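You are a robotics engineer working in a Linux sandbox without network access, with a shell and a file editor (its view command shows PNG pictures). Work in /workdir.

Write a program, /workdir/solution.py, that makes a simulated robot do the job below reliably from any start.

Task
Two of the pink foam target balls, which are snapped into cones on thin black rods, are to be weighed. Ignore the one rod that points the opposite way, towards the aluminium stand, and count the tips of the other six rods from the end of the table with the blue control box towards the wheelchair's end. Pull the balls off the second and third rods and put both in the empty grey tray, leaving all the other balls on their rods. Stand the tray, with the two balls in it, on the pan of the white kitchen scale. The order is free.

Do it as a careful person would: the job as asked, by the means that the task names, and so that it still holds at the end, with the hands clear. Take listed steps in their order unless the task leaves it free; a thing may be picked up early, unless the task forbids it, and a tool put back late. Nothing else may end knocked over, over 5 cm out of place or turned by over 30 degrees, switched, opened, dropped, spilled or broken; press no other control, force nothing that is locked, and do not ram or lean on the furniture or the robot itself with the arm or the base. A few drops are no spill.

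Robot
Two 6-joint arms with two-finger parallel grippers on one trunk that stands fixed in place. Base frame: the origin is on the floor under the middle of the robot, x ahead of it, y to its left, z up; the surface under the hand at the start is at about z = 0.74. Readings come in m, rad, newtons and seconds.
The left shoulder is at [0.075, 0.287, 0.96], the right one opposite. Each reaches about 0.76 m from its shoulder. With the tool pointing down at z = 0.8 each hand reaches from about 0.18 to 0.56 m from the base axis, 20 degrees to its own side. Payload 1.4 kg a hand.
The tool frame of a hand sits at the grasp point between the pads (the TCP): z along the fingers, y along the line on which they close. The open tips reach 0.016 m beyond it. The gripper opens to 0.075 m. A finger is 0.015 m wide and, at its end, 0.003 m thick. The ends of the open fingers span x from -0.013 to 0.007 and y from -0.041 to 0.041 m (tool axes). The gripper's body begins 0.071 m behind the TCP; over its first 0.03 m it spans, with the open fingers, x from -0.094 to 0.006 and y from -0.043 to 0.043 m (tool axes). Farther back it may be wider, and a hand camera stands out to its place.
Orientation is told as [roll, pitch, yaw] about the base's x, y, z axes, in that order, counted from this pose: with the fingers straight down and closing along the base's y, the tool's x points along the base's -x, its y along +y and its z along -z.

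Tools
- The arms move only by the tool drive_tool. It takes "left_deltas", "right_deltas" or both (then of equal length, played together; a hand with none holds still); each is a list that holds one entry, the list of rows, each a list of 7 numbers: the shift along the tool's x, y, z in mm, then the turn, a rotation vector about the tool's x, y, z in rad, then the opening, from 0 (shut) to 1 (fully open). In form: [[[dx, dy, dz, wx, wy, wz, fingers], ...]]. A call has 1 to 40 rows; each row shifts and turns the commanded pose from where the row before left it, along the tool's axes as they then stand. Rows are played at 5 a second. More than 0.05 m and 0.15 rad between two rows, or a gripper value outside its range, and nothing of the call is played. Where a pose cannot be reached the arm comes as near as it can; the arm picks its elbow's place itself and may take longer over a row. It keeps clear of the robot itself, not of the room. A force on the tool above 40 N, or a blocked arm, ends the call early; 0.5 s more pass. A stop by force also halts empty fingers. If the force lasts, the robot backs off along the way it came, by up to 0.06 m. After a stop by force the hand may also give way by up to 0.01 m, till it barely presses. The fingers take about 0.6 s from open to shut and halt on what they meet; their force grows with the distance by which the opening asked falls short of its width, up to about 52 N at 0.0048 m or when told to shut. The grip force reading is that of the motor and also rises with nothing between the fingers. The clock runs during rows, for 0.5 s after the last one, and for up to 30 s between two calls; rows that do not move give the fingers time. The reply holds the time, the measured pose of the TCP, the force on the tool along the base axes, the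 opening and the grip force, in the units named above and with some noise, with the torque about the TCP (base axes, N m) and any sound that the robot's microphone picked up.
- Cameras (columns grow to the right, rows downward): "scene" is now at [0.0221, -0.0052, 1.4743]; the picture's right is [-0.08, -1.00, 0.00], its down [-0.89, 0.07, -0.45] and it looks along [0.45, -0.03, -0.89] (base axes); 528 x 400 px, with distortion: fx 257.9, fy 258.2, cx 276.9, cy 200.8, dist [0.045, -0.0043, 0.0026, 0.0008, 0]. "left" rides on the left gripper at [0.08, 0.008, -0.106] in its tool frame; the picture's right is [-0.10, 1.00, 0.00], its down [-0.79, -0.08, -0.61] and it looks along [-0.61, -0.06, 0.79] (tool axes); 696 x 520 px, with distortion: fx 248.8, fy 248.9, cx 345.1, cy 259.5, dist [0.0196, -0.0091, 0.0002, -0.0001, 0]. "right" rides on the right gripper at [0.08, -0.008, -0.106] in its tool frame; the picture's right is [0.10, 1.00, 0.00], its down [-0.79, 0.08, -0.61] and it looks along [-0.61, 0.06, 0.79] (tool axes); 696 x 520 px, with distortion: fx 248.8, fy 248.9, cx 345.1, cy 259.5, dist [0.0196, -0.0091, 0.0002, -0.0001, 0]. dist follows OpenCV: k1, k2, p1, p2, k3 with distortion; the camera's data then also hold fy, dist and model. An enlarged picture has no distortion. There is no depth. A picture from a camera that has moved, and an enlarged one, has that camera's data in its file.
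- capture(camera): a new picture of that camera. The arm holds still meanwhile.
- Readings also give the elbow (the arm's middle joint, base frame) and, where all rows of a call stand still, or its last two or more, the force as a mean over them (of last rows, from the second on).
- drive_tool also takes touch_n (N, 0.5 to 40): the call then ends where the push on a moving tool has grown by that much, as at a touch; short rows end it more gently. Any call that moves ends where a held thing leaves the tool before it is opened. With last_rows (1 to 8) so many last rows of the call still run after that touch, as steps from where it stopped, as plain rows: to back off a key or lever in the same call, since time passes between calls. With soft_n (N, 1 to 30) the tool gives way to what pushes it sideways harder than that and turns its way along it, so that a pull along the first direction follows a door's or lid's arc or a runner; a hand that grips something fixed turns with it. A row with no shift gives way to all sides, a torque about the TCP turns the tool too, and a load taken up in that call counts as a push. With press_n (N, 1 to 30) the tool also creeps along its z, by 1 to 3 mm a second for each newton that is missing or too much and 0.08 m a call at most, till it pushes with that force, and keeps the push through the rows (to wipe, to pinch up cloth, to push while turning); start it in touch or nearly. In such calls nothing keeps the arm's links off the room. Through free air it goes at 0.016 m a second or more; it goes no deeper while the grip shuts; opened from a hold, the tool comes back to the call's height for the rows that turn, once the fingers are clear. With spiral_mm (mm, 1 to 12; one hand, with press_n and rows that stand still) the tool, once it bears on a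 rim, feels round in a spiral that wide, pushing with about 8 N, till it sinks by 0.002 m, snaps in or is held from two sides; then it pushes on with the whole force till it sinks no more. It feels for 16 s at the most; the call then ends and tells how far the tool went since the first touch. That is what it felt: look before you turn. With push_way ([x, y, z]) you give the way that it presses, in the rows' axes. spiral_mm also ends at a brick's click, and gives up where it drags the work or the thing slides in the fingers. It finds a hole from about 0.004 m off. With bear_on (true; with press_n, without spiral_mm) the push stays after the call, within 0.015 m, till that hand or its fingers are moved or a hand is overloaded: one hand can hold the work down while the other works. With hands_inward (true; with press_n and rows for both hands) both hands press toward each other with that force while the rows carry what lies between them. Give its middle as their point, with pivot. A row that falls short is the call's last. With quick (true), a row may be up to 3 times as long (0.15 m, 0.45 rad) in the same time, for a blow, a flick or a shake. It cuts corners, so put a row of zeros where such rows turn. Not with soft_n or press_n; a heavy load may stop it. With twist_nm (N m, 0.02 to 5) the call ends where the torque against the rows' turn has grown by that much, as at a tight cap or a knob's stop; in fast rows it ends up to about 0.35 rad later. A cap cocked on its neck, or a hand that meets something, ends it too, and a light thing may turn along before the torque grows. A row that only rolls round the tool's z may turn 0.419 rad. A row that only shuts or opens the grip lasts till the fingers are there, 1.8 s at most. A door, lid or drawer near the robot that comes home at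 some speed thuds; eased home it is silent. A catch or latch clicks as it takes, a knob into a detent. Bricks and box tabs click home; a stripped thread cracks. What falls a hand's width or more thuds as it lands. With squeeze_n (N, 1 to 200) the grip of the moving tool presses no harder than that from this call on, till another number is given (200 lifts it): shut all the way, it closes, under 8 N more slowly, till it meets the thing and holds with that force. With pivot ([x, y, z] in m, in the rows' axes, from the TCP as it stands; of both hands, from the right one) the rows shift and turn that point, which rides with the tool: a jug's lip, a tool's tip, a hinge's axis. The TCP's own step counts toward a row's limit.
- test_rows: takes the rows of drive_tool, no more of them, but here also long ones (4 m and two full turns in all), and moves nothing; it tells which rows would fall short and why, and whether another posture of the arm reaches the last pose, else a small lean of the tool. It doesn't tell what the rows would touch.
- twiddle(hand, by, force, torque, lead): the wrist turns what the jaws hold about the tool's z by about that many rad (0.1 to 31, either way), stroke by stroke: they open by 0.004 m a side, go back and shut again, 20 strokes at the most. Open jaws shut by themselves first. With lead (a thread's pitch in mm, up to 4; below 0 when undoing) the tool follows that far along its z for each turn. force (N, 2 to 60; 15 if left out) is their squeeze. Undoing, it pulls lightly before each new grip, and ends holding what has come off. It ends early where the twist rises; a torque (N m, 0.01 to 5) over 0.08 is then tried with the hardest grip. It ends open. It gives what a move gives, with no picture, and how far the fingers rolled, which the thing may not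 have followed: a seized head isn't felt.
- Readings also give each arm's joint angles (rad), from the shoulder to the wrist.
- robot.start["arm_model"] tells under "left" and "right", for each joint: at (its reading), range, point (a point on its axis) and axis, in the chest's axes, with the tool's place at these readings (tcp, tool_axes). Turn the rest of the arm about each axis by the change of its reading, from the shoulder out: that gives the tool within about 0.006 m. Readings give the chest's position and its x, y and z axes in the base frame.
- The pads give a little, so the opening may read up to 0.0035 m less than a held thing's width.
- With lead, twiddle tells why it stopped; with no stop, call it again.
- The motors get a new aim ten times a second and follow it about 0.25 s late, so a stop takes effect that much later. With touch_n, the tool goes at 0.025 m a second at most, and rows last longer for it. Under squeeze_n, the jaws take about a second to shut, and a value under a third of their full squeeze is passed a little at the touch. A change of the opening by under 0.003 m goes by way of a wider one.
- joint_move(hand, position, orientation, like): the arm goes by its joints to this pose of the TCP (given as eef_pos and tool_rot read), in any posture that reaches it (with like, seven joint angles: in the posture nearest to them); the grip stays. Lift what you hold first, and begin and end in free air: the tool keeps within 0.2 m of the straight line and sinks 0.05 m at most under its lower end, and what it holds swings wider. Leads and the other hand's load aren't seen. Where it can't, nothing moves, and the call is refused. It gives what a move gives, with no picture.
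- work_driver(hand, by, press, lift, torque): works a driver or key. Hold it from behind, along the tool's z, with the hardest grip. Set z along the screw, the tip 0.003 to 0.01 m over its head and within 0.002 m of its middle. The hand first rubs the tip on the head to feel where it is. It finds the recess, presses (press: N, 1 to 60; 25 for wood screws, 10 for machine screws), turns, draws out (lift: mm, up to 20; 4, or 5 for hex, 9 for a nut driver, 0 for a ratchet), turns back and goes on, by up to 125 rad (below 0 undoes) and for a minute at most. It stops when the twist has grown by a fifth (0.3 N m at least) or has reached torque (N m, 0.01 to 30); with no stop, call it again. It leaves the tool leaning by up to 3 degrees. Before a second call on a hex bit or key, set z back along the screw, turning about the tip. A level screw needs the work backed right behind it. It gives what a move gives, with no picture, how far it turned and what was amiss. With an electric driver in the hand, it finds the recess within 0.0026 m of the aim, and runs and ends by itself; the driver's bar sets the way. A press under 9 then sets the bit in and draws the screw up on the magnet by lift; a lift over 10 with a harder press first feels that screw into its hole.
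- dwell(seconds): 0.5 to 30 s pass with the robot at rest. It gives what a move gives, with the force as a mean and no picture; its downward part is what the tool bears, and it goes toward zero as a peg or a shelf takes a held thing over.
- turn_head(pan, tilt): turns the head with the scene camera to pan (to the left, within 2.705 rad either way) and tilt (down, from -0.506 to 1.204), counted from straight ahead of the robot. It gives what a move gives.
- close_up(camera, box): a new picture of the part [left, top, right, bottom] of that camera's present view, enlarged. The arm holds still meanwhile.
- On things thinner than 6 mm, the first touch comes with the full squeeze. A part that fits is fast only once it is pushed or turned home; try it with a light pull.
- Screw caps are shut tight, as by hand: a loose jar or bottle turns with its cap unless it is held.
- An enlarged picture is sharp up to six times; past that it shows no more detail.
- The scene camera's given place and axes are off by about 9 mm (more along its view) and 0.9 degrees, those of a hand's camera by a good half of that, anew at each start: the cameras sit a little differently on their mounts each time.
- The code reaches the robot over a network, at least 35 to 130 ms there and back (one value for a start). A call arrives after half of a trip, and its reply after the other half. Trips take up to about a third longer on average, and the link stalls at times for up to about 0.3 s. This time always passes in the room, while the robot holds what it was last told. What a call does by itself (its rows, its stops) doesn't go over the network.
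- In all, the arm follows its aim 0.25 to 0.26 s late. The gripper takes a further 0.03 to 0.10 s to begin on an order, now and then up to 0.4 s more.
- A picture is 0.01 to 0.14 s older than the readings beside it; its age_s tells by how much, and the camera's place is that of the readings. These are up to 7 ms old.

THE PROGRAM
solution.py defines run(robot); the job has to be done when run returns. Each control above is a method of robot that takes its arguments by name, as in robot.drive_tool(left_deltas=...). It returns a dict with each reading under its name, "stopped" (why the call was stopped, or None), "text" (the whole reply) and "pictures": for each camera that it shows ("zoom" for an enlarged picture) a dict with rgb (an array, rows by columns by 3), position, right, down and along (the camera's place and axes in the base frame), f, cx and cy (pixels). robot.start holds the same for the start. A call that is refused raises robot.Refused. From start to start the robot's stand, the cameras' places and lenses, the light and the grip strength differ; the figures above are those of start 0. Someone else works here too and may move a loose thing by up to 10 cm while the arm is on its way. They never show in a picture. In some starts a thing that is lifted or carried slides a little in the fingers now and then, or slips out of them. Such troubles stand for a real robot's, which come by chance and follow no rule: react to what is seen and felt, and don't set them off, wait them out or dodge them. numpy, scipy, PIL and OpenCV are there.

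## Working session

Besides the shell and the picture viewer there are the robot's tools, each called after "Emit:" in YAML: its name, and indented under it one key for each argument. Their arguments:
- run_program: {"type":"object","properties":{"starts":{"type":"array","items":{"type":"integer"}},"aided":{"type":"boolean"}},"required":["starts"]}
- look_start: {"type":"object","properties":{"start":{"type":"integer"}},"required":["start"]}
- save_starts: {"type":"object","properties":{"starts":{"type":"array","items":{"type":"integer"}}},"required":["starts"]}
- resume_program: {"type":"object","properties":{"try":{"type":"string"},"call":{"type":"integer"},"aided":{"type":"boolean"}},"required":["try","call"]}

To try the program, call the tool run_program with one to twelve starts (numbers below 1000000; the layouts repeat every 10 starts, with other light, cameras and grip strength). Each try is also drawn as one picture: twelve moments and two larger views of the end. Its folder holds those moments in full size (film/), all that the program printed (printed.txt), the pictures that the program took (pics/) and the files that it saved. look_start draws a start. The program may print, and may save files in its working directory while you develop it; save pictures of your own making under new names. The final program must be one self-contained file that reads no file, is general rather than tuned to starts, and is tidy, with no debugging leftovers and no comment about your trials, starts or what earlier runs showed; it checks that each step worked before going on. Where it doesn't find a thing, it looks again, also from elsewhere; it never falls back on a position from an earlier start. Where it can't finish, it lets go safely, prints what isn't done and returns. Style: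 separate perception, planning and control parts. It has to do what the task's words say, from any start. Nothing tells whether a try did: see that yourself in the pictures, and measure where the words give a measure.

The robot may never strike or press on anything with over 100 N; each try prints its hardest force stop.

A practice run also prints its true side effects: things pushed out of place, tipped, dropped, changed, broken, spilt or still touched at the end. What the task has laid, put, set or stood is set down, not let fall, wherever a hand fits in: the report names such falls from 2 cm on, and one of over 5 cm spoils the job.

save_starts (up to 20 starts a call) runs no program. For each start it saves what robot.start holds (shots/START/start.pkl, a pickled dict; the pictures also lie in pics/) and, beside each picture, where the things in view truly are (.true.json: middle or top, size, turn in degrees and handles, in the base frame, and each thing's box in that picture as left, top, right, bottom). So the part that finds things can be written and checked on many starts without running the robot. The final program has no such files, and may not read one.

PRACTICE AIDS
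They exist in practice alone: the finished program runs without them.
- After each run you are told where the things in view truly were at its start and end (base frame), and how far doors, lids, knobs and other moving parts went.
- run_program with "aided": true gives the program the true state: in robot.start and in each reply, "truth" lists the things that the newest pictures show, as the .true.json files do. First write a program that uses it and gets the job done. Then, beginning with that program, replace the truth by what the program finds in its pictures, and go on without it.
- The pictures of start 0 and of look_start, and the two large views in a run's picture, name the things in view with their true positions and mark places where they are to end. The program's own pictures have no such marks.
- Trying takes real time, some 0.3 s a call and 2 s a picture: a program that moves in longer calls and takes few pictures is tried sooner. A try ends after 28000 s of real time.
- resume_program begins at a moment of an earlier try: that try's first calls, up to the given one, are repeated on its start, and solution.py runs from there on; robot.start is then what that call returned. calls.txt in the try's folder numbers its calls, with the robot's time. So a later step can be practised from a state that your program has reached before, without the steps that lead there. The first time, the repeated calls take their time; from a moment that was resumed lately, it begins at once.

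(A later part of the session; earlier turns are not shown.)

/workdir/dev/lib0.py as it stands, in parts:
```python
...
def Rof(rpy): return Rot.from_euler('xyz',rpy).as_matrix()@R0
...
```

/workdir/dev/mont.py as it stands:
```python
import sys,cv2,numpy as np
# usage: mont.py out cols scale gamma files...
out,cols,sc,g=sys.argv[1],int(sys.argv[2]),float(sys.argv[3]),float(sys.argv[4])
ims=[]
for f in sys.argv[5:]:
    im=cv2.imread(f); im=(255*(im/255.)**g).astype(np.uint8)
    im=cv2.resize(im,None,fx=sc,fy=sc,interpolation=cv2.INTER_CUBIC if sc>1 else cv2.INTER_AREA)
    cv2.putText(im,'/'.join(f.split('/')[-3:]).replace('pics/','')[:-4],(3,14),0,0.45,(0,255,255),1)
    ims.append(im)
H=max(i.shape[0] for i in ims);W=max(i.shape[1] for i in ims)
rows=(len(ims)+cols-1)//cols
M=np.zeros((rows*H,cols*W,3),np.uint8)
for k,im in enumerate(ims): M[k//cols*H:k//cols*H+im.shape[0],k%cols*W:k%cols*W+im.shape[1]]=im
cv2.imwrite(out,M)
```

Emit:
run_program:
  starts: [1,2,3,11]
  aided: true

```text
start 1: the program ran to its end; ended at 40 s after 40 calls; force stops 0; side effects: none; picture: runs/004_start1/film.png
truly, at the start (base frame, m): fifth target rod middle [0.667, -0.127, 0.774], turned to 0.0 degrees (shut 0.0, open 8.0); second target rod middle [0.652, 0.054, 0.774], turned to 0.0 degrees (shut 0.0, open 8.0); ball tray middle [0.35, -0.13, 0.757], turned 0.0 degrees; kitchen scale pan top [0.348, 0.17, 0.758], turned -90.0 degrees; kitchen scale tare button middle [0.244, 0.115, 0.759], slid to -0.0 (shut 0.0, open 0.002); kitchen scale middle [0.33, 0.17, 0.749], turned -90.0 degrees; foam ball middle [0.57, -0.427, 0.783], turned -57.0 degrees; foam ball middle [0.576, 0.049, 0.772], turned -87.0 degrees; foam ball middle [0.565, -0.338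, 0.77], turned -53.0 degrees; sixth target rod middle [0.647, -0.377, 0.783], turned to 0.0 degrees (shut 0.0, open 8.0)
truly, at the end (base frame, m): fifth target rod middle [0.667, -0.127, 0.774], turned to 0.0 degrees (shut 0.0, open 8.0); second target rod middle [0.652, 0.054, 0.774], turned to 0.0 degrees (shut 0.0, open 8.0); ball tray middle [0.35, -0.13, 0.757], turned 0.0 degrees; kitchen scale pan top [0.348, 0.17, 0.758], turned -90.0 degrees; kitchen scale middle [0.33, 0.17, 0.749], turned -90.0 degrees; foam ball middle [0.57, -0.427, 0.783], turned -57.0 degrees; kitchen scale tare button middle [0.244, 0.115, 0.759], slid to -0.0 (shut 0.0, open 0.002); tumbler middle [0.545, 0.58, 0.786], turned -90.0 degrees; foam ball middle [0.565, -0.338, 0.77], turned -53.0 degrees
truly, parts that move: fifth target rod turns from 0 (shut) to 8 (open) degrees: 0 at the start, 0 to 0 on the way, 0 at the end; second target rod turns from 0 (shut) to 8 (open) degrees: 0 at the start, 0 to 0 on the way, 0 at the end; kitchen scale tare button slides from 0 (shut) to 2 (open) mm: -0 at the start, -0 to -0 on the way, -0 at the end; sixth target rod turns from 0 (shut) to 8 (open) degrees: 0 at the start, 0 to 0 on the way, 0 at the end; first target rod turns from 0 (shut) to 8 (open) degrees: -0 at the start, -0 to -0 on the way, -0 at the end; fourth target rod turns from 0 (shut) to 8 (open) degrees: 0 at the start, 0 to 0 on the way, 0 at the end; fifth servo bracket turns from -1 (shut) to 90 (open) degrees: -1.4 at the start, -1.4 to -1.4 on the way, -1.4 at the end; second servo bracket turns from -1 (shut) to 90 (open) degrees: -1.2 at the start, -1.2 to -1.2 on the way, -1.2 at the end
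 0.   0.  ]
t=2.2 left pos [0.245  0.4182 1.0001] err [-5.  -1.8  0.1] rot [0.002, 0.012, 0.0] F [-1.4, -1.6, -1.8] w 0.0751 0.0 stop None []
t=3.1 right pos [ 0.2527 -0.4244  1.0013] err [ 2.7 -4.4  1.3] rot [-0.007, -0.003, 0.0] F [0.7, -1.7, 1.6] w 0.0751 0.1 stop None []
t=7.9 left pos [0.4687 0.0446 0.8853] err [-3.4511  0.7968  1.1019] rot [0.0, -0.537, 0.045] F [-8.1, 5.9, -0.6] w 0.0751 0.2 stop None []
t=9.5 left pos [0.4991 0.1052 0.8209] err [ 2.1646 -1.6831  7.4667] rot [-0.002, -0.562, 0.052] F [2.9, -0.4, 1.6] w 0.0751 0.0 stop None []
t=11.5 left pos [ 0.4991 -0.0101  0.8188] err [-1.88   -0.8577  4.5716] rot [-0.009, -0.55, 0.045] F [-8.0, 6.3, -0.3] w 0.0751 0.0 stop None []
t=13.0 left pos [0.5398 0.0491 0.8206] err [-4.878   1.6674 -2.5515] rot [0.014, -0.539, 0.046] F [0.1, -1.3, 0.0] w 0.0751 0.1 stop None []
t=15.5 left pos [0.2751 0.0491 0.9288] err [ 5.1 -0.9 -1.2] rot [0.002, -0.004, -0.005] F [3.4, -1.2, -1.3] w 0.0751 0.1 stop None []
t=17.7 left pos [ 0.346  -0.0189  0.8332] err [-4.   1.1  3.2] rot [0.007, 0.002, -0.002] F [-7.7, 6.3, 0.6] w 0.0751 0.1 stop None []
t=20.4 left pos [0.3224 0.1706 0.8172] err [ 2.4  0.6 -2.8] rot [0.012, 0.005, 0.0] F [3.5, -2.2, -1.4] w 0.0751 0.1 stop None []
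t=22.2 left pos [0.3478 0.2815 0.8266] err [-2.2  1.5 -3.4] rot [0.01, 0.009, 0.0] F [-1.6, -0.3, -1.0] w 0.0751 0.0 stop None []
t=24.3 left pos [0.2505 0.4213 0.9967] err [ 0.5  1.3 -3.3] rot [0.002, 0.017, 0.0] F [2.9, 0.1, -0.7] w 0.0751 0.0 stop None []
t=27.1 right pos [ 0.5031 -0.1693  0.8864] err [-4.1536 -1.5752  1.2019] rot [0.005, -0.543, 0.253] F [-8.7, -2.4, -0.3] w 0.0751 0.0 stop None []
t=28.8 right pos [ 0.515  -0.1106  0.8174] err [-4.1188 -2.071   2.1716] rot [0.004, -0.541, 0.253] F [-5.4, -2.9, 1.8] w 0.0751 0.0 stop None []
t=30.7 right pos [ 0.5471 -0.221   0.8141] err [-2.4724 -0.337  -0.3333] rot [-0.003, -0.543, 0.246] F [-2.0, 0.3, 0.6] w 0.0751 0.2 stop None []
t=32.3 right pos [ 0.5797 -0.1501  0.8287] err [ 2.0863 -0.3411  4.5485] rot [0.005, -0.559, 0.253] F [-3.5, -2.6, -0.1] w 0.0751 0.0 stop None []
t=34.9 right pos [ 0.2725 -0.0501  0.9271] err [ 2.5 -0.1 -2.9] rot [-0.012, 0.006, 0.004] F [-0.5, -1.4, -2.3] w 0.0751 0.1 stop None []
t=38.0 right pos [ 0.3529 -0.2401  0.8334] err [ 2.9 -0.1  3.4] rot [-0.011, -0.011, -0.003] F [-0.7, 1.1, 2.9] w 0.0751 0.1 stop None []
t=40.3 right pos [ 0.2495 -0.4206  0.998 ] err [-0.5 -0.6 -2. ] rot [-0.007, 0.014, -0.004] F [-0.6, 2.4, -2.3] w 0.0751 0.0 stop None []

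start 2: the program ran to its end; ended at 42 s after 40 calls; force stops 0; side effects: none; picture: runs/004_start2/film.png
truly, at the start (base frame, m): fifth target rod middle [0.617, -0.077, 0.774], turned to 0.0 degrees (shut 0.0, open 8.0); second target rod middle [0.602, 0.104, 0.774], turned to 0.0 degrees (shut 0.0, open 8.0); ball tray middle [0.3, -0.08, 0.757], turned 0.0 degrees; kitchen scale pan top [0.298, 0.22, 0.758], turned -90.0 degrees; kitchen scale middle [0.28, 0.22, 0.749], turned -90.0 degrees; kitchen scale tare button middle [0.194, 0.165, 0.759], slid to -0.0 (shut 0.0, open 0.002); foam ball middle [0.526, 0.099, 0.772], turned -87.0 degrees; foam ball middle [0.558, -0.092, 0.773], turned -75.0 degrees; foam ball middle [0.515, -0.288, 0.77], turned -53.0 degrees; fourth target rod middle [0.597, -0.227, 0.772], turned to 0.0 degrees (shut 0.0, open 8.0); foam ball middle [0.691, 0.213, 0.772], turned -83.0 degrees; foam ball middle [0.52, -0.377, 0.783], turned -57.0 degrees; sixth target rod middle [0.597, -0.327, 0.783], turned to 0.0 degrees (shut 0.0, open 8.0); first target rod middle [0.751, 0.22, 0.774], turned to -0.0 degrees (shut 0.0, open 8.0)
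truly, at the end (base frame, m): fifth target rod middle [0.617, -0.077, 0.774], turned to 0.0 degrees (shut 0.0, open 8.0); second target rod middle [0.602, 0.104, 0.774], turned to 0.0 degrees (shut 0.0, open 8.0); ball tray middle [0.3, -0.08, 0.757], turned 0.0 degrees; kitchen scale pan top [0.298, 0.22, 0.758], turned -90.0 degrees; kitchen scale middle [0.28, 0.22, 0.749], turned -90.0 degrees; foam ball middle [0.52, -0.377, 0.783], turned -57.0 degrees; kitchen scale tare button middle [0.194, 0.165, 0.759], slid to -0.0 (shut 0.0, open 0.002); foam ball middle [0.515, -0.288, 0.77], turned -53.0 degrees; tumbler middle [0.495, 0.63, 0.786], turned -90.0 degrees; sixth target rod middle [0.597, -0.327, 0.783], turned to 0.0 degrees (shut 0.0, open 8.0); lid middle [0.63, 0.63, 0.9], turned -60.0 degrees
truly, parts that move: fifth target rod turns from 0 (shut) to 8 (open) degrees: 0 at the start, 0 to 0 on the way, 0 at the end; second target rod turns from 0 (shut) to 8 (open) degrees: 0 at the start, 0 to 0 on the way, 0 at the end; kitchen scale tare button slides from 0 (shut) to 2 (open) mm: -0 at the start, -0 to -0 on the way, -0 at the end; fourth target rod turns from 0 (shut) to 8 (open) degrees: 0 at the start, 0 to 0 on the way, 0 at the end; sixth target rod turns from 0 (shut) to 8 (open) degrees: 0 at the start, 0 to 0 on the way, 0 at the end; first target rod turns from 0 (shut) to 8 (open) degrees: -0 at the start, -0 to -0 on the way, -0 at the end; fifth servo bracket turns from -1 (shut) to 90 (open) degrees: -1.4 at the start, -1.4 to -1.4 on the way, -1.4 at the end; second servo bracket turns from -1 (shut) to 90 (open) degrees: -1.2 at the start, -1.2 to -1.2 on the way, -1.2 at the end
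   0.05 0.  ]
t=2.2 left pos [0.2491 0.4197 0.9967] err [-0.9 -0.3 -3.3] rot [0.003, 0.009, 0.004] F [0.2, -1.3, -2.2] w 0.0751 0.0 stop None []
t=4.6 right pos [ 0.2467 -0.4172  0.9984] err [-3.3  2.8 -1.6] rot [-0.005, 0.007, -0.005] F [-3.5, 3.4, -3.0] w 0.0751 0.1 stop None []
t=9.4 left pos [0.4193 0.0954 0.8857] err [-2.8511  1.5968  1.5019] rot [-0.002, -0.545, 0.047] F [-2.9, 2.7, -0.4] w 0.0751 0.0 stop None []
t=11.2 left pos [0.4478 0.1551 0.8189] err [ 0.8646 -1.7831  5.4667] rot [-0.006, -0.56, 0.059] F [0.1, -0.6, 2.3] w 0.0751 0.1 stop None []
t=13.3 left pos [0.4519 0.0426 0.8181] err [0.92   1.8423 3.8716] rot [-0.012, -0.553, 0.052] F [-4.5, 3.9, -0.4] w 0.0751 0.0 stop None []
t=15.1 left pos [0.4945 0.0992 0.8258] err [-0.178   1.7674  2.6485] rot [0.003, -0.553, 0.054] F [-7.0, 2.8, 0.6] w 0.0751 0.1 stop None []
t=17.4 left pos [0.2695 0.0525 0.9244] err [-0.5  2.5 -5.6] rot [0.014, 0.003, -0.007] F [2.0, -1.4, -1.0] w 0.0751 0.0 stop None []
t=19.4 left pos [0.2997 0.0276 0.8347] err [-0.3 -2.4  4.7] rot [-0.003, -0.012, 0.0] F [-1.2, 0.0, 1.2] w 0.0751 0.0 stop None []
t=22.1 left pos [0.2698 0.2209 0.8194] err [-0.2  0.9 -0.6] rot [0.01, 0.002, 0.002] F [5.2, -3.0, -0.7] w 0.0751 0.0 stop None []
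t=24.1 left pos [0.2993 0.3314 0.8306] err [-0.7  1.4  0.6] rot [0.009, -0.003, 0.002] F [-0.3, -0.6, -0.2] w 0.0751 0.0 stop None []
t=26.0 left pos [0.2483 0.4228 0.9972] err [-1.7  2.8 -2.8] rot [0.002, 0.012, 0.002] F [-0.9, -1.9, -3.2] w 0.0751 0.1 stop None []
t=28.8 right pos [ 0.4548 -0.1201  0.8873] err [-2.4536 -2.3752  2.1019] rot [0.004, -0.546, 0.251] F [-6.1, -3.3, -1.0] w 0.0751 0.1 stop None []
t=30.6 right pos [ 0.4657 -0.0601  0.8171] err [-3.4188 -1.571   1.8716] rot [0.002, -0.544, 0.256] F [-7.8, -4.9, 1.9] w 0.0751 0.0 stop None []
t=32.7 right pos [ 0.4979 -0.1692  0.8094] err [-1.6724  1.463  -5.0333] rot [-0.003, -0.536, 0.248] F [3.4, 1.2, -0.1] w 0.0751 0.1 stop None []
t=34.4 right pos [ 0.5281 -0.099   0.828 ] err [0.4863 0.7589 3.8485] rot [0.004, -0.562, 0.255] F [-6.6, -3.5, 0.0] w 0.0751 0.1 stop None []
t=36.9 right pos [ 0.2711 -0.0502  0.9276] err [ 1.1 -0.2 -2.4] rot [-0.005, 0.0, 0.003] F [1.0, 0.9, -1.1] w 0.0751 0.0 stop None []
t=39.5 right pos [ 0.3026 -0.1904  0.8338] err [ 2.6 -0.4  3.8] rot [-0.004, -0.014, -0.002] F [-0.3, 0.2, 2.1] w 0.0751 0.1 stop None []
t=42.0 right pos [ 0.2468 -0.4217  1.0008] err [-3.2 -1.7  0.8] rot [-0.009, 0.002, -0.001] F [-2.9, 2.6, -3.2] w 0.0751 0.1 stop None []

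start 3: the program ran to its end; ended at 40 s after 40 calls; force stops 0; side effects: none; picture: runs/004_start3/film.png
truly, at the start (base frame, m): fifth target rod middle [0.617, -0.127, 0.774], turned to 0.0 degrees (shut 0.0, open 8.0); second target rod middle [0.602, 0.054, 0.774], turned to 0.0 degrees (shut 0.0, open 8.0); ball tray middle [0.3, -0.13, 0.757], turned 0.0 degrees; kitchen scale pan top [0.298, 0.17, 0.758], turned -90.0 degrees; kitchen scale middle [0.28, 0.17, 0.749], turned -90.0 degrees; kitchen scale tare button middle [0.194, 0.115, 0.759], slid to -0.0 (shut 0.0, open 0.002); foam ball middle [0.526, 0.049, 0.772], turned -87.0 degrees; foam ball middle [0.52, -0.427, 0.783], turned -57.0 degrees; foam ball middle [0.515, -0.338, 0.77], turned -53.0 degrees; sixth target rod middle [0.597, -0.377, 0.783], turned to 0.0 degrees (shut 0.0, open 8.0); foam ball middle [0.558, -0.142, 0.773], turned -75.0 degrees; foam ball middle [0.691, 0.163, 0.772], turned -83.0 degrees; fourth target rod middle [0.597, -0.277, 0.772], turned to 0.0 degrees (shut 0.0, open 8.0)
truly, at the end (base frame, m): fifth target rod middle [0.617, -0.127, 0.774], turned to 0.0 degrees (shut 0.0, open 8.0); second target rod middle [0.602, 0.054, 0.774], turned to 0.0 degrees (shut 0.0, open 8.0); ball tray middle [0.3, -0.13, 0.757], turned 0.0 degrees; kitchen scale pan top [0.298, 0.17, 0.758], turned -90.0 degrees; foam ball middle [0.52, -0.427, 0.783], turned -57.0 degrees; kitchen scale middle [0.28, 0.17, 0.749], turned -90.0 degrees; foam ball middle [0.515, -0.338, 0.77], turned -53.0 degrees; tumbler middle [0.495, 0.58, 0.786], turned -90.0 degrees; kitchen scale tare button middle [0.194, 0.115, 0.759], slid to -0.0 (shut 0.0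, open 0.002); sixth target rod middle [0.597, -0.377, 0.783], turned to 0.0 degrees (shut 0.0, open 8.0); lid middle [0.63, 0.58, 0.9], turned -60.0 degrees; fourth target rod middle [0.597, -0.277, 0.772], turned to 0.0 degrees (shut 0.0, open 8.0)
truly, parts that move: fifth target rod turns from 0 (shut) to 8 (open) degrees: 0 at the start, 0 to 0 on the way, 0 at the end; second target rod turns from 0 (shut) to 8 (open) degrees: 0 at the start, 0 to 0 on the way, 0 at the end; kitchen scale tare button slides from 0 (shut) to 2 (open) mm: -0 at the start, -0 to -0 on the way, -0 at the end; sixth target rod turns from 0 (shut) to 8 (open) degrees: 0 at the start, 0 to 0 on the way, 0 at the end; fourth target rod turns from 0 (shut) to 8 (open) degrees: 0 at the start, 0 to 0 on the way, 0 at the end; first target rod turns from 0 (shut) to 8 (open) degrees: -0 at the start, -0 to -0 on the way, -0 at the end; fifth servo bracket turns from -1 (shut) to 90 (open) degrees: -1.4 at the start, -1.4 to -1.4 on the way, -1.4 at the end; second servo bracket turns from -1 (shut) to 90 (open) degrees: -1.2 at the start, -1.2 to -1.2 on the way, -1.2 at the end
off [0. 0. 0.]
t=2.4 left pos [0.2503 0.4206 0.9989] err [ 0.3  0.6 -1.1] rot [0.012, -0.005, 0.0] F [-3.5, -2.7, -2.1] w 0.075 0.1 stop None []
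t=3.5 right pos [ 0.2502 -0.4224  1.    ] err [ 0.2 -2.4  0. ] rot [-0.003, -0.002, 0.0] F [3.2, -2.9, 1.2] w 0.075 0.0 stop None []
t=8.3 left pos [0.4203 0.0457 0.8852] err [-1.8511  1.8968  1.0019] rot [-0.007, -0.541, 0.046] F [-6.0, 5.4, -0.1] w 0.075 0.1 stop None []
t=10.0 left pos [0.4476 0.1047 0.8187] err [ 0.6646 -2.1831  5.2667] rot [0.0, -0.562, 0.054] F [-0.7, -0.1, 2.4] w 0.075 0.0 stop None []
t=12.0 left pos [ 0.4506 -0.0093  0.8182] err [-0.38   -0.0577  3.9716] rot [-0.01, -0.553, 0.052] F [-1.3, 3.3, -0.5] w 0.075 0.1 stop None []
t=13.6 left pos [0.4907 0.0486 0.8181] err [-3.978   1.1674 -5.0515] rot [0.017, -0.541, 0.045] F [2.0, -3.0, 0.1] w 0.075 0.0 stop None []
t=15.9 left pos [0.2715 0.0526 0.9279] err [ 1.5  2.6 -2.1] rot [0.01, 0.005, -0.002] F [-2.4, 2.4, -1.9] w 0.075 0.0 stop None []
t=18.0 left pos [ 0.3    -0.0164  0.8331] err [0.  3.6 3.1] rot [0.007, 0.0, -0.002] F [-6.8, 6.8, -0.2] w 0.075 0.1 stop None []
t=20.7 left pos [0.2693 0.169  0.8193] err [-0.7 -1.  -0.7] rot [0.013, 0.01, -0.002] F [4.4, -2.6, -1.5] w 0.075 0.1 stop None []
t=22.6 left pos [0.2989 0.2797 0.8273] err [-1.1 -0.3 -2.7] rot [0.009, 0.012, 0.0] F [0.4, -0.2, -1.8] w 0.075 0.0 stop None []
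t=24.7 left pos [0.2503 0.421  0.9973] err [ 0.3  1.  -2.7] rot [0.005, 0.016, -0.002] F [-2.3, -1.9, -3.4] w 0.075 0.0 stop None []
t=27.3 right pos [ 0.4522 -0.1715  0.8867] err [-5.0536 -3.7752  1.5019] rot [0.004, -0.539, 0.251] F [-5.3, -2.1, 0.1] w 0.075 0.1 stop None []
t=29.0 right pos [ 0.4662 -0.1103  0.8149] err [-2.9188 -1.771  -0.3284] rot [0.004, -0.541, 0.251] F [-5.8, -4.1, 2.0] w 0.075 0.0 stop None []
t=31.0 right pos [ 0.4961 -0.2205  0.8082] err [-3.4724  0.163  -6.2333] rot [0.0, -0.532, 0.246] F [1.0, 0.3, -1.9] w 0.075 0.1 stop None []
t=32.6 right pos [ 0.5282 -0.1512  0.8254] err [ 0.5863 -1.4411  1.2485] rot [0.005, -0.557, 0.251] F [-5.8, -3.0, 0.5] w 0.075 0.1 stop None []
t=35.1 right pos [ 0.2699 -0.0508  0.9228] err [-0.1 -0.8 -7.2] rot [-0.012, 0.012, 0.004] F [0.6, 0.0, -2.7] w 0.075 0.0 stop None []
t=38.0 right pos [ 0.3024 -0.2415  0.8319] err [ 2.4 -1.5  1.9] rot [-0.009, -0.01, 0.0] F [0.3, 1.0, 1.6] w 0.075 0.2 stop None []
t=40.3 right pos [ 0.2504 -0.42    0.9993] err [ 0.4  0.  -0.7] rot [-0.01, 0.0, 0.0] F [-1.9, 3.6, -3.6] w 0.075 0.0 stop None []

start 11: the program ran to its end; ended at 43 s after 40 calls; force stops 0; side effects: none; picture: runs/004_start11/film.png
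truly, at the start (base frame, m): fifth target rod middle [0.667, -0.127, 0.774], turned to 0.0 degrees (shut 0.0, open 8.0); second target rod middle [0.652, 0.054, 0.774], turned to 0.0 degrees (shut 0.0, open 8.0); ball tray middle [0.35, -0.13, 0.757], turned 0.0 degrees; kitchen scale pan top [0.348, 0.17, 0.758], turned -90.0 degrees; kitchen scale tare button middle [0.244, 0.115, 0.759], slid to -0.0 (shut 0.0, open 0.002); kitchen scale middle [0.33, 0.17, 0.749], turned -90.0 degrees; foam ball middle [0.57, -0.427, 0.783], turned -57.0 degrees; foam ball middle [0.565, -0.338, 0.77], turned -53.0 degrees; foam ball middle [0.576, 0.049, 0.772], turned -87.0 degrees; sixth target rod middle [0.647, -0.376, 0.783], turned to 0.0 degrees (shut 0.0, open 8.0)
truly, at the end (base frame, m): fifth target rod middle [0.667, -0.127, 0.774], turned to 0.0 degrees (shut 0.0, open 8.0); second target rod middle [0.652, 0.054, 0.774], turned to 0.0 degrees (shut 0.0, open 8.0); ball tray middle [0.35, -0.13, 0.757], turned 0.0 degrees; kitchen scale pan top [0.348, 0.17, 0.758], turned -90.0 degrees; kitchen scale middle [0.33, 0.17, 0.749], turned -90.0 degrees; foam ball middle [0.57, -0.427, 0.783], turned -57.0 degrees; kitchen scale tare button middle [0.244, 0.115, 0.759], slid to -0.0 (shut 0.0, open 0.002); foam ball middle [0.565, -0.338, 0.77], turned -53.0 degrees; tumbler middle [0.545, 0.58, 0.786], turned -90.0 degrees
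truly, parts that move: fifth target rod turns from 0 (shut) to 8 (open) degrees: 0 at the start, 0 to 0 on the way, 0 at the end; second target rod turns from 0 (shut) to 8 (open) degrees: 0 at the start, 0 to 0 on the way, 0 at the end; kitchen scale tare button slides from 0 (shut) to 2 (open) mm: -0 at the start, -0 to -0 on the way, -0 at the end; sixth target rod turns from 0 (shut) to 8 (open) degrees: 0 at the start, 0 to 0 on the way, 0 at the end; first target rod turns from 0 (shut) to 8 (open) degrees: -0 at the start, -0 to -0 on the way, -0 at the end; fourth target rod turns from 0 (shut) to 8 (open) degrees: 0 at the start, 0 to 0 on the way, 0 at the end; fifth servo bracket turns from -1 (shut) to 90 (open) degrees: -1.4 at the start, -1.4 to -1.4 on the way, -1.4 at the end; second servo bracket turns from -1 (shut) to 90 (open) degrees: -1.2 at the start, -1.2 to -1.2 on the way, -1.2 at the end
off [0.05 0.   0.  ]
t=2.4 left pos [0.2476 0.4213 1.002 ] err [-2.4  1.3  2. ] rot [0.007, 0.014, 0.002] F [-4.2, -3.7, -3.4] w 0.075 0.1 stop None []
t=3.4 right pos [ 0.2484 -0.4204  0.9971] err [-1.6 -0.4 -2.9] rot [0.002, 0.01, 0.005] F [-0.4, -1.5, -1.8] w 0.075 0.0 stop None []
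t=8.3 left pos [0.4679 0.0435 0.89  ] err [-4.2511 -0.3032  5.8019] rot [-0.004, -0.536, 0.045] F [-8.2, 8.0, -0.8] w 0.075 0.0 stop None []
t=10.0 left pos [0.5006 0.1053 0.8209] err [ 3.6646 -1.5831  7.4667] rot [-0.004, -0.562, 0.052] F [0.1, -0.9, 3.6] w 0.075 0.1 stop None []
t=12.1 left pos [ 0.4993 -0.0108  0.8175] err [-1.68   -1.5577  3.2716] rot [-0.009, -0.55, 0.045] F [-0.8, 2.1, 0.4] w 0.075 0.0 stop None []
t=13.9 left pos [0.5408 0.0457 0.8212] err [-3.878  -1.7326 -1.9515] rot [0.012, -0.543, 0.045] F [-4.2, 1.2, -0.5] w 0.075 0.0 stop None []
t=16.5 left pos [0.2723 0.0489 0.9289] err [ 2.3 -1.1 -1.1] rot [0.004, -0.004, -0.002] F [-0.4, 2.3, -0.4] w 0.075 0.1 stop None []
t=18.9 left pos [ 0.3484 -0.0199  0.8333] err [-1.6  0.1  3.3] rot [0.007, 0.0, 0.002] F [-7.0, 5.8, 0.4] w 0.075 0.1 stop None []
t=21.6 left pos [0.3196 0.1681 0.8177] err [-0.4 -1.9 -2.3] rot [0.014, 0.005, 0.0] F [4.6, -3.3, -1.4] w 0.075 0.0 stop None []
t=23.6 left pos [0.3497 0.2803 0.8284] err [-0.3  0.3 -1.6] rot [0.014, 0.004, 0.002] F [-1.9, 0.1, -0.3] w 0.075 0.0 stop None []
t=25.7 left pos [0.2478 0.4217 1.0001] err [-2.2  1.7  0.1] rot [0.007, 0.019, 0.002] F [-1.0, -2.5, -4.3] w 0.075 0.1 stop None []
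t=28.6 right pos [ 0.5016 -0.1685  0.8871] err [-5.6536 -0.7752  1.9019] rot [0.004, -0.543, 0.251] F [-5.0, -2.2, 0.4] w 0.075 0.0 stop None []
t=30.3 right pos [ 0.5176 -0.1101  0.8179] err [-1.5188 -1.571   2.6716] rot [0.002, -0.541, 0.251] F [-4.7, -2.2, 1.1] w 0.075 0.1 stop None []
t=32.5 right pos [ 0.5446 -0.2207  0.8093] err [-4.9724 -0.037  -5.1333] rot [-0.002, -0.531, 0.242] F [-1.6, 1.2, 0.5] w 0.075 0.1 stop None []
t=34.2 right pos [ 0.5779 -0.1523  0.8292] err [ 0.2863 -2.5411  5.0485] rot [0.004, -0.558, 0.251] F [-10.6, -3.6, 0.9] w 0.075 0.0 stop None []
t=36.9 right pos [ 0.2704 -0.0517  0.924 ] err [ 0.4 -1.7 -6. ] rot [-0.002, 0.0, 0.003] F [3.3, 2.2, -0.9] w 0.075 0.0 stop None []
t=40.1 right pos [ 0.3511 -0.2408  0.8329] err [ 1.1 -0.8  2.9] rot [-0.005, -0.007, -0.004] F [-0.9, 1.0, 1.6] w 0.075 0.0 stop None []
t=42.5 right pos [ 0.2504 -0.4211  0.9962] err [ 0.4 -1.1 -3.8] rot [-0.002, 0.017, -0.006] F [0.2, 0.4, -2.2] w 0.075 0.1 stop None []
```

```bash
cd /workdir && ls runs/004_start1/pics | grep png | tr '\n' ' '; python3 dev/mont.py view/a.png 4 0.55 0.6 $(for s in 1 2 3 11; do ls runs/004_start$s/pics/*zoom.png | tail -4; done)
```

```text
000_left.png 000_right.png 000_scene.png 004_scene.png 005_zoom.png 006_zoom.png 008_left.png 011_left.png 012_zoom.png 014_left.png 015_zoom.png 017_left.png 020_left.png 022_left.png 024_left.png 027_left.png 030_right.png 033_right.png 034_zoom.png 036_right.png 037_zoom.png 039_right.png 042_right.png 044_right.png 
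```

View /workdir/view/a.png

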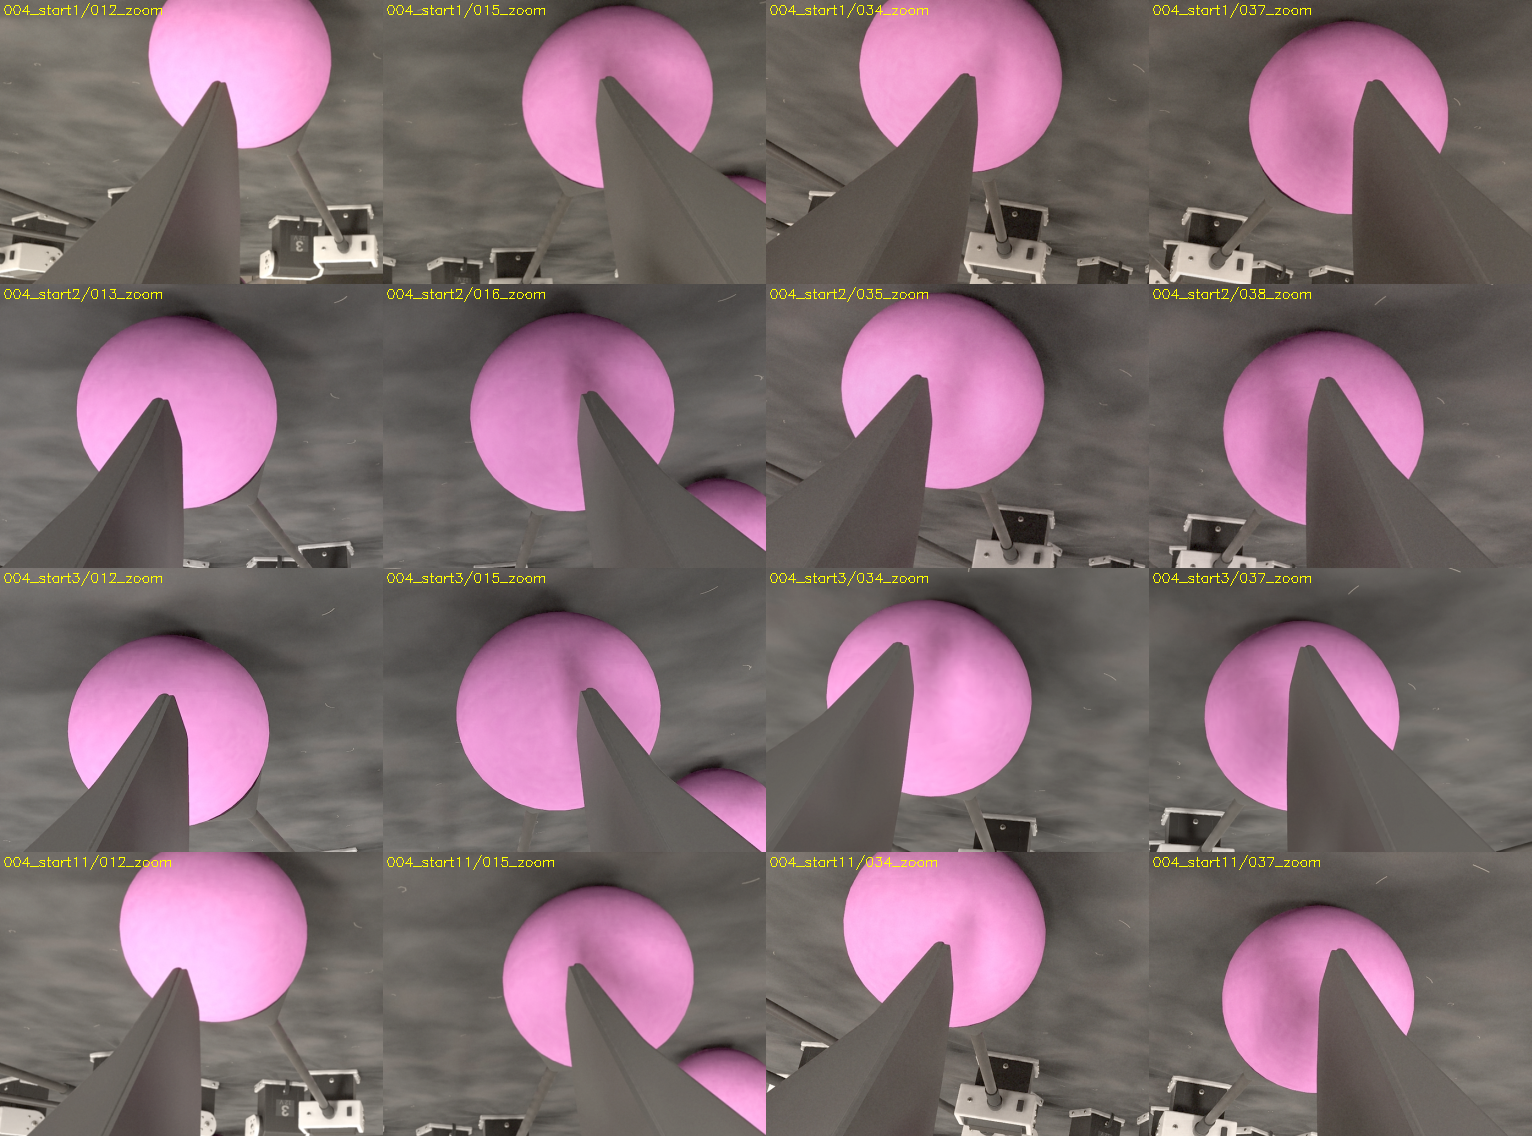

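```bash
cd /workdir && cat > dev/per1.py <<'EOF'
import numpy as np, cv2
from scipy.ndimage import map_coordinates
from scipy.optimize import least_squares
from scipy.spatial.transform import Rotation
def unit(v):
    v=np.asarray(v,float); return v/np.linalg.norm(v,axis=-1,keepdims=True)
class View:
    def __init__(s,p):
        s.rgb=np.asarray(p['rgb']); s.origin=np.array(p['position'],float)
        u,_,vt=np.linalg.svd(np.column_stack([p['right'],p['down'],p['along']])); s.axes=u@vt
        s.K=np.array([[p['f'],0,p['cx']],[0,p.get('fy',p['f']),p['cy']],[0,0,1.]])
        s.dist=np.array(p.get('dist',np.zeros(5)),float)
    def rays(s,px):
        xy=cv2.undistortPoints(np.asarray(px,float).reshape(-1,1,2),s.K,s.dist).reshape(-1,2)
        return unit(np.c_[xy,np.ones(len(xy))])@s.axes.T
    def pixels(s,X):
        c=(np.asarray(X,float).reshape(-1,3)-s.origin)@s.axes
        z=np.maximum(c[:,2],1e-3); x,y=c[:,0]/z,c[:,1]/z
        r2=np.minimum(x*x+y*y,4); k1,k2,p1,p2,k3=s.dist
        g=1+r2*(k1+r2*(k2+r2*k3))
        xd=x*g+2*p1*x*y+p2*(r2+2*x*x); yd=y*g+p1*(r2+2*y*y)+2*p2*x*y
        return np.c_[s.K[0,0]*xd+s.K[0,2],s.K[1,1]*yd+s.K[1,2]]
def pinkness(rgb):
    r,g,b=cv2.split(cv2.GaussianBlur(rgb.astype(np.float32),(0,0),0.8))
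    ch=(r+b)/2-g
    return ch,(ch>14)&(ch>0.2*(r+b)/2)&(b>g+0.05*r)&(r>0.9*b)
def fit_cone(rays):
    c=rays.mean(0); n=np.linalg.svd(rays-c,full_matrices=False)[2][2]
    if n@c<0:n=-n
    return n,np.arccos(np.clip(n@c,-1,1))
def find_balls(v,min_px=30):
    ch,m=pinkness(v.rgb); out=[]; f=v.K[0,0]
    cs,_=cv2.findContours(m.astype(np.uint8),cv2.RETR_EXTERNAL,cv2.CHAIN_APPROX_NONE)
    rng=np.random.default_rng(0)
    for c in cs:
        if cv2.contourArea(c)<min_px: continue
        px=c[:,0].astype(float); H,W=m.shape
        px=px[(px[:,0]>1)&(px[:,1]>1)&(px[:,0]<W-2)&(px[:,1]<H-2)]
        if len(px)<12: continue
        r=v.rays(px); best=None
        for i in range(120):
            n,a=fit_cone(r[rng.choice(len(r),3,replace=False)])
            e=(np.arccos(np.clip(r@n,-1,1))-a)*f
            tol=max(0.8,0.012*a*f)
            sc=(abs(e)<tol).sum()-2*(e>2*tol).sum()
            if a*f<2*np.ptp(px,axis=0).max() and (best is None or sc>best[0]): best=(sc,abs(e)<tol)
        if best is None or best[1].sum()<8: continue
        n,a=fit_cone(r[best[1]])
        # refine
        for it in range(2):
            e1=unit(np.cross(n,v.axes[:,1])); e2=np.cross(n,e1)
            th=np.linspace(0,2*np.pi,120,endpoint=False); rad=np.outer(np.cos(th),e1)+np.outer(np.sin(th),e2)
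            w=max(4,0.08*a*f)/f; off=np.linspace(-w,w,33)
            d=np.cos(a+off)[None,:,None]*n+np.sin(a+off)[None,:,None]*rad[:,None]
            P=v.pixels(v.origin+d.reshape(-1,3))
            prof=map_coordinates(ch,[P[:,1],P[:,0]],order=1,cval=np.nan).reshape(len(th),-1)
            lo=prof[:,-4:].mean(1); hi=prof[:,:6].mean(1); ok=(hi-lo>12)&(lo<0.4*hi)
            if ok.sum()<15: break
            t=np.clip((prof[ok]-lo[ok,None])/(hi-lo)[ok,None],0,1.0)
            e=np.array([off[0]+(off[1]-off[0])*(lambda k:k+(ti[k]-.5)/(ti[k]-ti[k+1]))(np.nonzero(ti[:-1]>=.5)[0][-1]) if ti[-1]<.5 else np.nan for ti in t])
            g=np.isfinite(e); e=e[g]
            rr=np.cos(a+e)[:,None]*n+np.sin(a+e)[:,None]*rad[ok][g]
            keep=np.ones(len(rr),bool)
            for j in range(4):
                n,a=fit_cone(rr[keep]); res=(np.arccos(np.clip(rr@n,-1,1))-a)*f
                keep=abs(res)<max(0.25,2.5*np.median(abs(res[keep]))*1.48)
        else:
            out.append(dict(n=n,a=a,arc=keep.sum()/120,rms=res[keep].std(),px=v.pixels(v.origin+n)[0],area=cv2.contourArea(c)))
    return out
def find_tip(v,ball):
    ch,m=pinkness(v.rgb); H,W=m.shape
    yy,xx=np.mgrid[:H,:W]
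    ins=(v.rays(np.c_[xx.ravel(),yy.ravel()])@ball['n']>np.cos(ball['a']*0.93)).reshape(H,W)
    dark=(ins&(ch<0.45*np.median(ch[ins&m]))).astype(np.uint8)
    n,lab,st,_=cv2.connectedComponentsWithStats(dark)
    if n<2: return None
    k=1+np.argmax(st[1:,4]); y,x=np.nonzero(lab==k)
    d=v.K[0,0]*0.001/0.15
    top=y<=y.min()+d
    return np.array([x[top].mean(),y.min()-0.5])
EOF
cat > dev/an1.py <<'EOF'
import sys,pickle,glob; sys.path.insert(0,'dev')
from per1 import *
from lib0 import Rof,rpyof
np.set_printoptions(precision=1,suppress=True,linewidth=170)
B=np.array([[0.691,0.163,0.772],[0.526,0.049,0.772],[0.558,-0.142,0.773],[0.515,-0.338,0.77],[0.7,-0.363,0.774],[0.52,-0.427,0.783]]); RB=np.array([60,60,62,60,64,61])/2000
OFF={0:[0,0,0],1:[.05,0,0],2:[0,.05,0],3:[0,0,0]}
for s in [1,2,3,11]:
    log=pickle.load(open(f'runs/004_start{s}/log.pkl','rb')); Bt=B+OFF[s%10]
    tips={'left':[],'right':[]}; mount={}
    last=None
    for name,k,o in log:
        if 'left_eef_pos' in o: last=o
        if name=='close_up' and k['camera']!='scene':
            h=k['camera']; v=View(o['pictures']['zoom']); R=Rof(last[h+'_tool_rot']); t=np.array(last[h+'_eef_pos'])
            bs=max(find_balls(v),key=lambda b:b['area']); tp=find_tip(v,bs)
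            tips[h].append(R.T@v.rays(tp)[0]); mount[h]=R.T@(v.origin-t)
    cal={}
    for h in tips:
        A=np.zeros((3,3));b=np.zeros(3)
        for r,sg in zip(tips[h],(-1,1)):
            P=np.eye(3)-np.outer(r,r); A+=P; b+=P@np.array([0,sg*0.039,0.016])
        c=np.linalg.solve(A,b); cal[h]=c
        print(s,h,'cam',c*1000,'nominal',mount[h]*1000,'resid',[np.cross(np.array([0,sg*0.039,0.016])-c,r)*1000 for r,sg in zip(tips[h],(-1,1))][0])
    for name,k,o in log:
        if 'left_eef_pos' in o: last=o
        if name=='capture':
            h=k['camera']; v=View(o['pictures'][h]); bs=[b for b in find_balls(v) if b['arc']>0.5]
            idx=[np.argmax(unit(Bt-v.origin)@b['n']) for b in bs]
            sel=[(b,i) for b,i in zip(bs,idx) if unit(Bt[i]-v.origin)@b['n']>np.cos(0.15)]
            if len(sel)<3: continue
            def res(x):
                Rr=Rotation.from_rotvec(x[:3]).as_matrix(); r=[]
                for b,i in sel:
                    d=Bt[i]-v.origin-x[3:]; r+=list(np.cross(Rr@b['n'],unit(d))*250/0.3)+[(np.arcsin(RB[i]/np.linalg.norm(d))-b['a'])*250/0.3]
                return r
            q=least_squares(res,np.zeros(6),loss='soft_l1'); x=q.x
            if h=='scene': print('  scene',np.degrees(x[:3]),x[3:]*1000,[round(b['a']/np.arcsin(RB[i]/np.linalg.norm(Bt[i]-v.origin-x[3:])),3) for b,i in sel]); continue
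            R=Rof(last[h+'_tool_rot']); t=np.array(last[h+'_eef_pos'])
            Rt=Rotation.from_rotvec(x[:3]).as_matrix()@R; tt=v.origin+x[3:]-Rt@cal[h]
            print('  ',h,len(sel),t*1000,'rot err',np.degrees(x[:3]),'tcp err',(tt-t)*1000,'cost %.1f'%q.cost)
EOF
python3 dev/an1.py
```

```text
1 left cam [  70.3    0.7 -112.4] nominal [  78.8    7.8 -105.5] resid [ 0.  -0.3 -0.1]
1 right cam [  66.1  -10.4 -105.7] nominal [  79.4   -7.7 -105.7] resid [-0.  0.  0.]
  scene [-0.6  0.5 -0.5] [  5.7 -10.9   0.9] [np.float64(0.978), np.float64(0.996), np.float64(1.002), np.float64(0.996), np.float64(0.985), np.float64(0.933)]
   left 4 [468.7  44.6 885.3] rot err [-2.1 -3.6  1.1] tcp err [-10.5  -7.4   2.2] cost 8.9
   left 4 [499.1 105.2 820.9] rot err [-2.  -3.4  0.9] tcp err [-9.7 -5.9  4.2] cost 0.4
   left 3 [499.1 -10.1 818.8] rot err [-2.4 -2.9  1. ] tcp err [-9.4 -6.   2.4] cost 0.0
   left 3 [539.8  49.1 820.6] rot err [-1.9 -3.3  0.8] tcp err [-10.   -5.8   2.7] cost 0.1
   left 4 [275.1  49.1 928.8] rot err [-2.3 -3.1  1. ] tcp err [-4.1 -5.6 -2.2] cost 3.0
   left 4 [322.4 170.6 817.2] rot err [ 1.8 -5.5  2.7] tcp err [  1.7 -45.3   6.2] cost 94.5
   right 4 [ 503.1 -169.3  886.4] rot err [-3.7 -3.6  2.6] tcp err [-5.2  1.9  3.7] cost 0.7
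   right 3 [ 515.  -110.6  817.4] rot err [-3.3 -3.9  2.5] tcp err [-5.6  2.3  3.4] cost 0.9
   right 5 [ 547.1 -221.   814.1] rot err [-4.2 -3.2  2.6] tcp err [-5.3  1.8  3.5] cost 0.9
   right 4 [ 579.7 -150.1  828.7] rot err [-3.7 -3.6  2.4] tcp err [-5.7  1.9  3.3] cost 0.6
   right 4 [272.5 -50.1 927.1] rot err [-0.6 -5.3  4.9] tcp err [-7.9  5.6 -6. ] cost 3.9
   right 3 [ 352.9 -240.1  833.4] rot err [-2.4 -3.   4.9] tcp err [-2.8  0.5  2.4] cost 0.8
2 left cam [ 68.7   8.5 -97. ] nominal [  81.3    7.7 -107.9] resid [ 0.  -0.1 -0. ]
2 right cam [  70.    -1.2 -104.1] nominal [  79.9   -8.3 -105.6] resid [ 0.  -0.2 -0. ]
  scene [-0.8  0.6 -0.3] [ 11.  -12.2   5.9] [np.float64(0.935), np.float64(0.96), np.float64(0.946), np.float64(0.953), np.float64(0.944), np.float64(0.922)]
   left 4 [419.3  95.4 885.7] rot err [ 1.4 -0.1  0.4] tcp err [-7.   1.5 -1.1] cost 3.5
   left 3 [451.9  42.6 818.1] rot err [ 1.4 -0.6  0.2] tcp err [-6.3  1.5 -3.4] cost 0.3
   left 3 [269.5  52.5 924.4] rot err [ 1.7 -2.7  0.1] tcp err [-9.  -1.  -7.7] cost 2.7
   left 3 [269.8 220.9 819.4] rot err [ 0.6  0.8 -0.3] tcp err [-18.1  12.7   6.7] cost 0.2
   right 6 [ 454.8 -120.1  887.3] rot err [-1.7 -2.3 -0.2] tcp err [-6.1  0.2  0.2] cost 1.8
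   right 4 [465.7 -60.1 817.1] rot err [-1.5 -2.6 -0.3] tcp err [-5.8 -0.8 -0. ] cost 0.7
   right 5 [ 497.9 -169.2  809.4] rot err [-2.  -1.7 -0.2] tcp err [-6.7  0.3  0.3] cost 4.5
   right 4 [528.1 -99.  828. ] rot err [-1.7 -2.2 -0.3] tcp err [-6.2 -0.6  0.5] cost 1.5
   right 3 [271.1 -50.2 927.6] rot err [-1.7 -0.1 -0.4] tcp err [13.2  9.  11.2] cost 2.5
   right 3 [ 302.6 -190.4  833.8] rot err [-2.2 -3.2  1.1] tcp err [-2.3  3.  -1.5] cost 5.4
3 left cam [ 71.3   8.7 -96.6] nominal [  80.3    8.3 -106.8] resid [ 0. -0. -0.]
3 right cam [  67.7    2.7 -106. ] nominal [  80.    -8.6 -105.8] resid [ 0.  -0.1 -0. ]
  scene [ 0.   0.2 -1.1] [1.2 0.7 5.3] [np.float64(0.954), np.float64(0.983), np.float64(0.98), np.float64(0.976), np.float64(0.974), np.float64(0.94)]
   left 4 [420.3  45.7 885.2] rot err [ 3.4  1.2 -0.7] tcp err [-5.4  7.2 -4.8] cost 3.0
   left 3 [450.6  -9.3 818.2] rot err [ 3.5  0.6 -0.8] tcp err [-3.5  8.  -6.5] cost 0.7
   left 3 [490.7  48.6 818.1] rot err [  8.9 -30.9   0.4] tcp err [-21.6   1.9 -34.5] cost 0.6
   left 3 [300.  -16.4 833.1] rot err [-1.3 15.7  0.5] tcp err [ 4.9  4.1 87.2] cost 0.0
   left 3 [269.3 169.  819.3] rot err [ 2.2  2.5 -1.7] tcp err [-10.4  12.2   7.9] cost 0.2
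   right 5 [ 452.2 -171.5  886.7] rot err [-0.  -0.3  1.4] tcp err [-7.3 -3.7 -2.2] cost 1.3
   right 3 [ 466.2 -110.3  814.9] rot err [-0.2 -0.1  1.2] tcp err [-7.  -5.  -2.5] cost 0.6
   right 6 [ 496.1 -220.5  808.2] rot err [-0.  -0.1  1.4] tcp err [-7.7 -2.  -1.3] cost 4.1
   right 5 [ 528.2 -151.2  825.4] rot err [-0.  -0.2  1.3] tcp err [-7.1 -4.7 -2.1] cost 1.5
   right 4 [269.9 -50.8 922.8] rot err [ 0.2 -1.1  0.9] tcp err [-6.5 -1.5 -3.7] cost 3.6
11 left cam [  74.     8.8 -106.2] nominal [  78.9    8.4 -105.7] resid [ 0.  -0.2 -0.1]
11 right cam [  71.3   -4.7 -107.5] nominal [  79.6   -8.2 -106.3] resid [-0.   0.2  0. ]
  scene [0.5 0.7 0.8] [  7.5 -11.1   7.3] [np.float64(0.973), np.float64(0.977), np.float64(0.988), np.float64(0.977), np.float64(0.978), np.float64(0.932)]
   left 5 [467.9  43.5 890. ] rot err [-2.4 -2.5  1.8] tcp err [-8.4 -6.8  3.5] cost 1.4
   left 4 [500.6 105.3 820.9] rot err [-2.  -3.2  1.5] tcp err [-9.6 -6.7  4.5] cost 0.4
   left 3 [499.3 -10.8 817.5] rot err [-2.4 -2.9  1.7] tcp err [-9.3 -6.1  1.9] cost 0.0
   left 3 [540.8  45.7 821.2] rot err [-2.1 -2.9  1.5] tcp err [-9.9 -6.6  3.3] cost 0.2
   left 3 [272.3  48.9 928.9] rot err [-1.6 -2.5  2.1] tcp err [-6.9 -9.5  2.2] cost 2.6
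   left 3 [319.6 168.1 817.7] rot err [-1.  -4.   1.6] tcp err [-1.5 -9.2 -4.2] cost 3.6
   right 5 [ 501.6 -168.5  887.1] rot err [-3.7 -3.9  3. ] tcp err [-5.5  1.2  3.4] cost 2.6
   right 4 [ 517.6 -110.1  817.9] rot err [-3.5 -3.9  2.9] tcp err [-5.4  2.1  3.7] cost 1.4
   right 6 [ 544.6 -220.7  809.3] rot err [-4.2 -3.5  3. ] tcp err [-5.7  1.6  3.3] cost 6.9
   right 4 [ 577.9 -152.3  829.2] rot err [-3.8 -3.8  2.9] tcp err [-6.   1.4  3.3] cost 2.1
   right 4 [270.4 -51.7 924. ] rot err [ 0.4 39.1  3.2] tcp err [186.   19.7 161.7] cost 243.8
   right 3 [ 351.1 -240.8  832.9] rot err [-2.5 -3.3  5.3] tcp err [-3.7  1.4  2.3] cost 1.9
```

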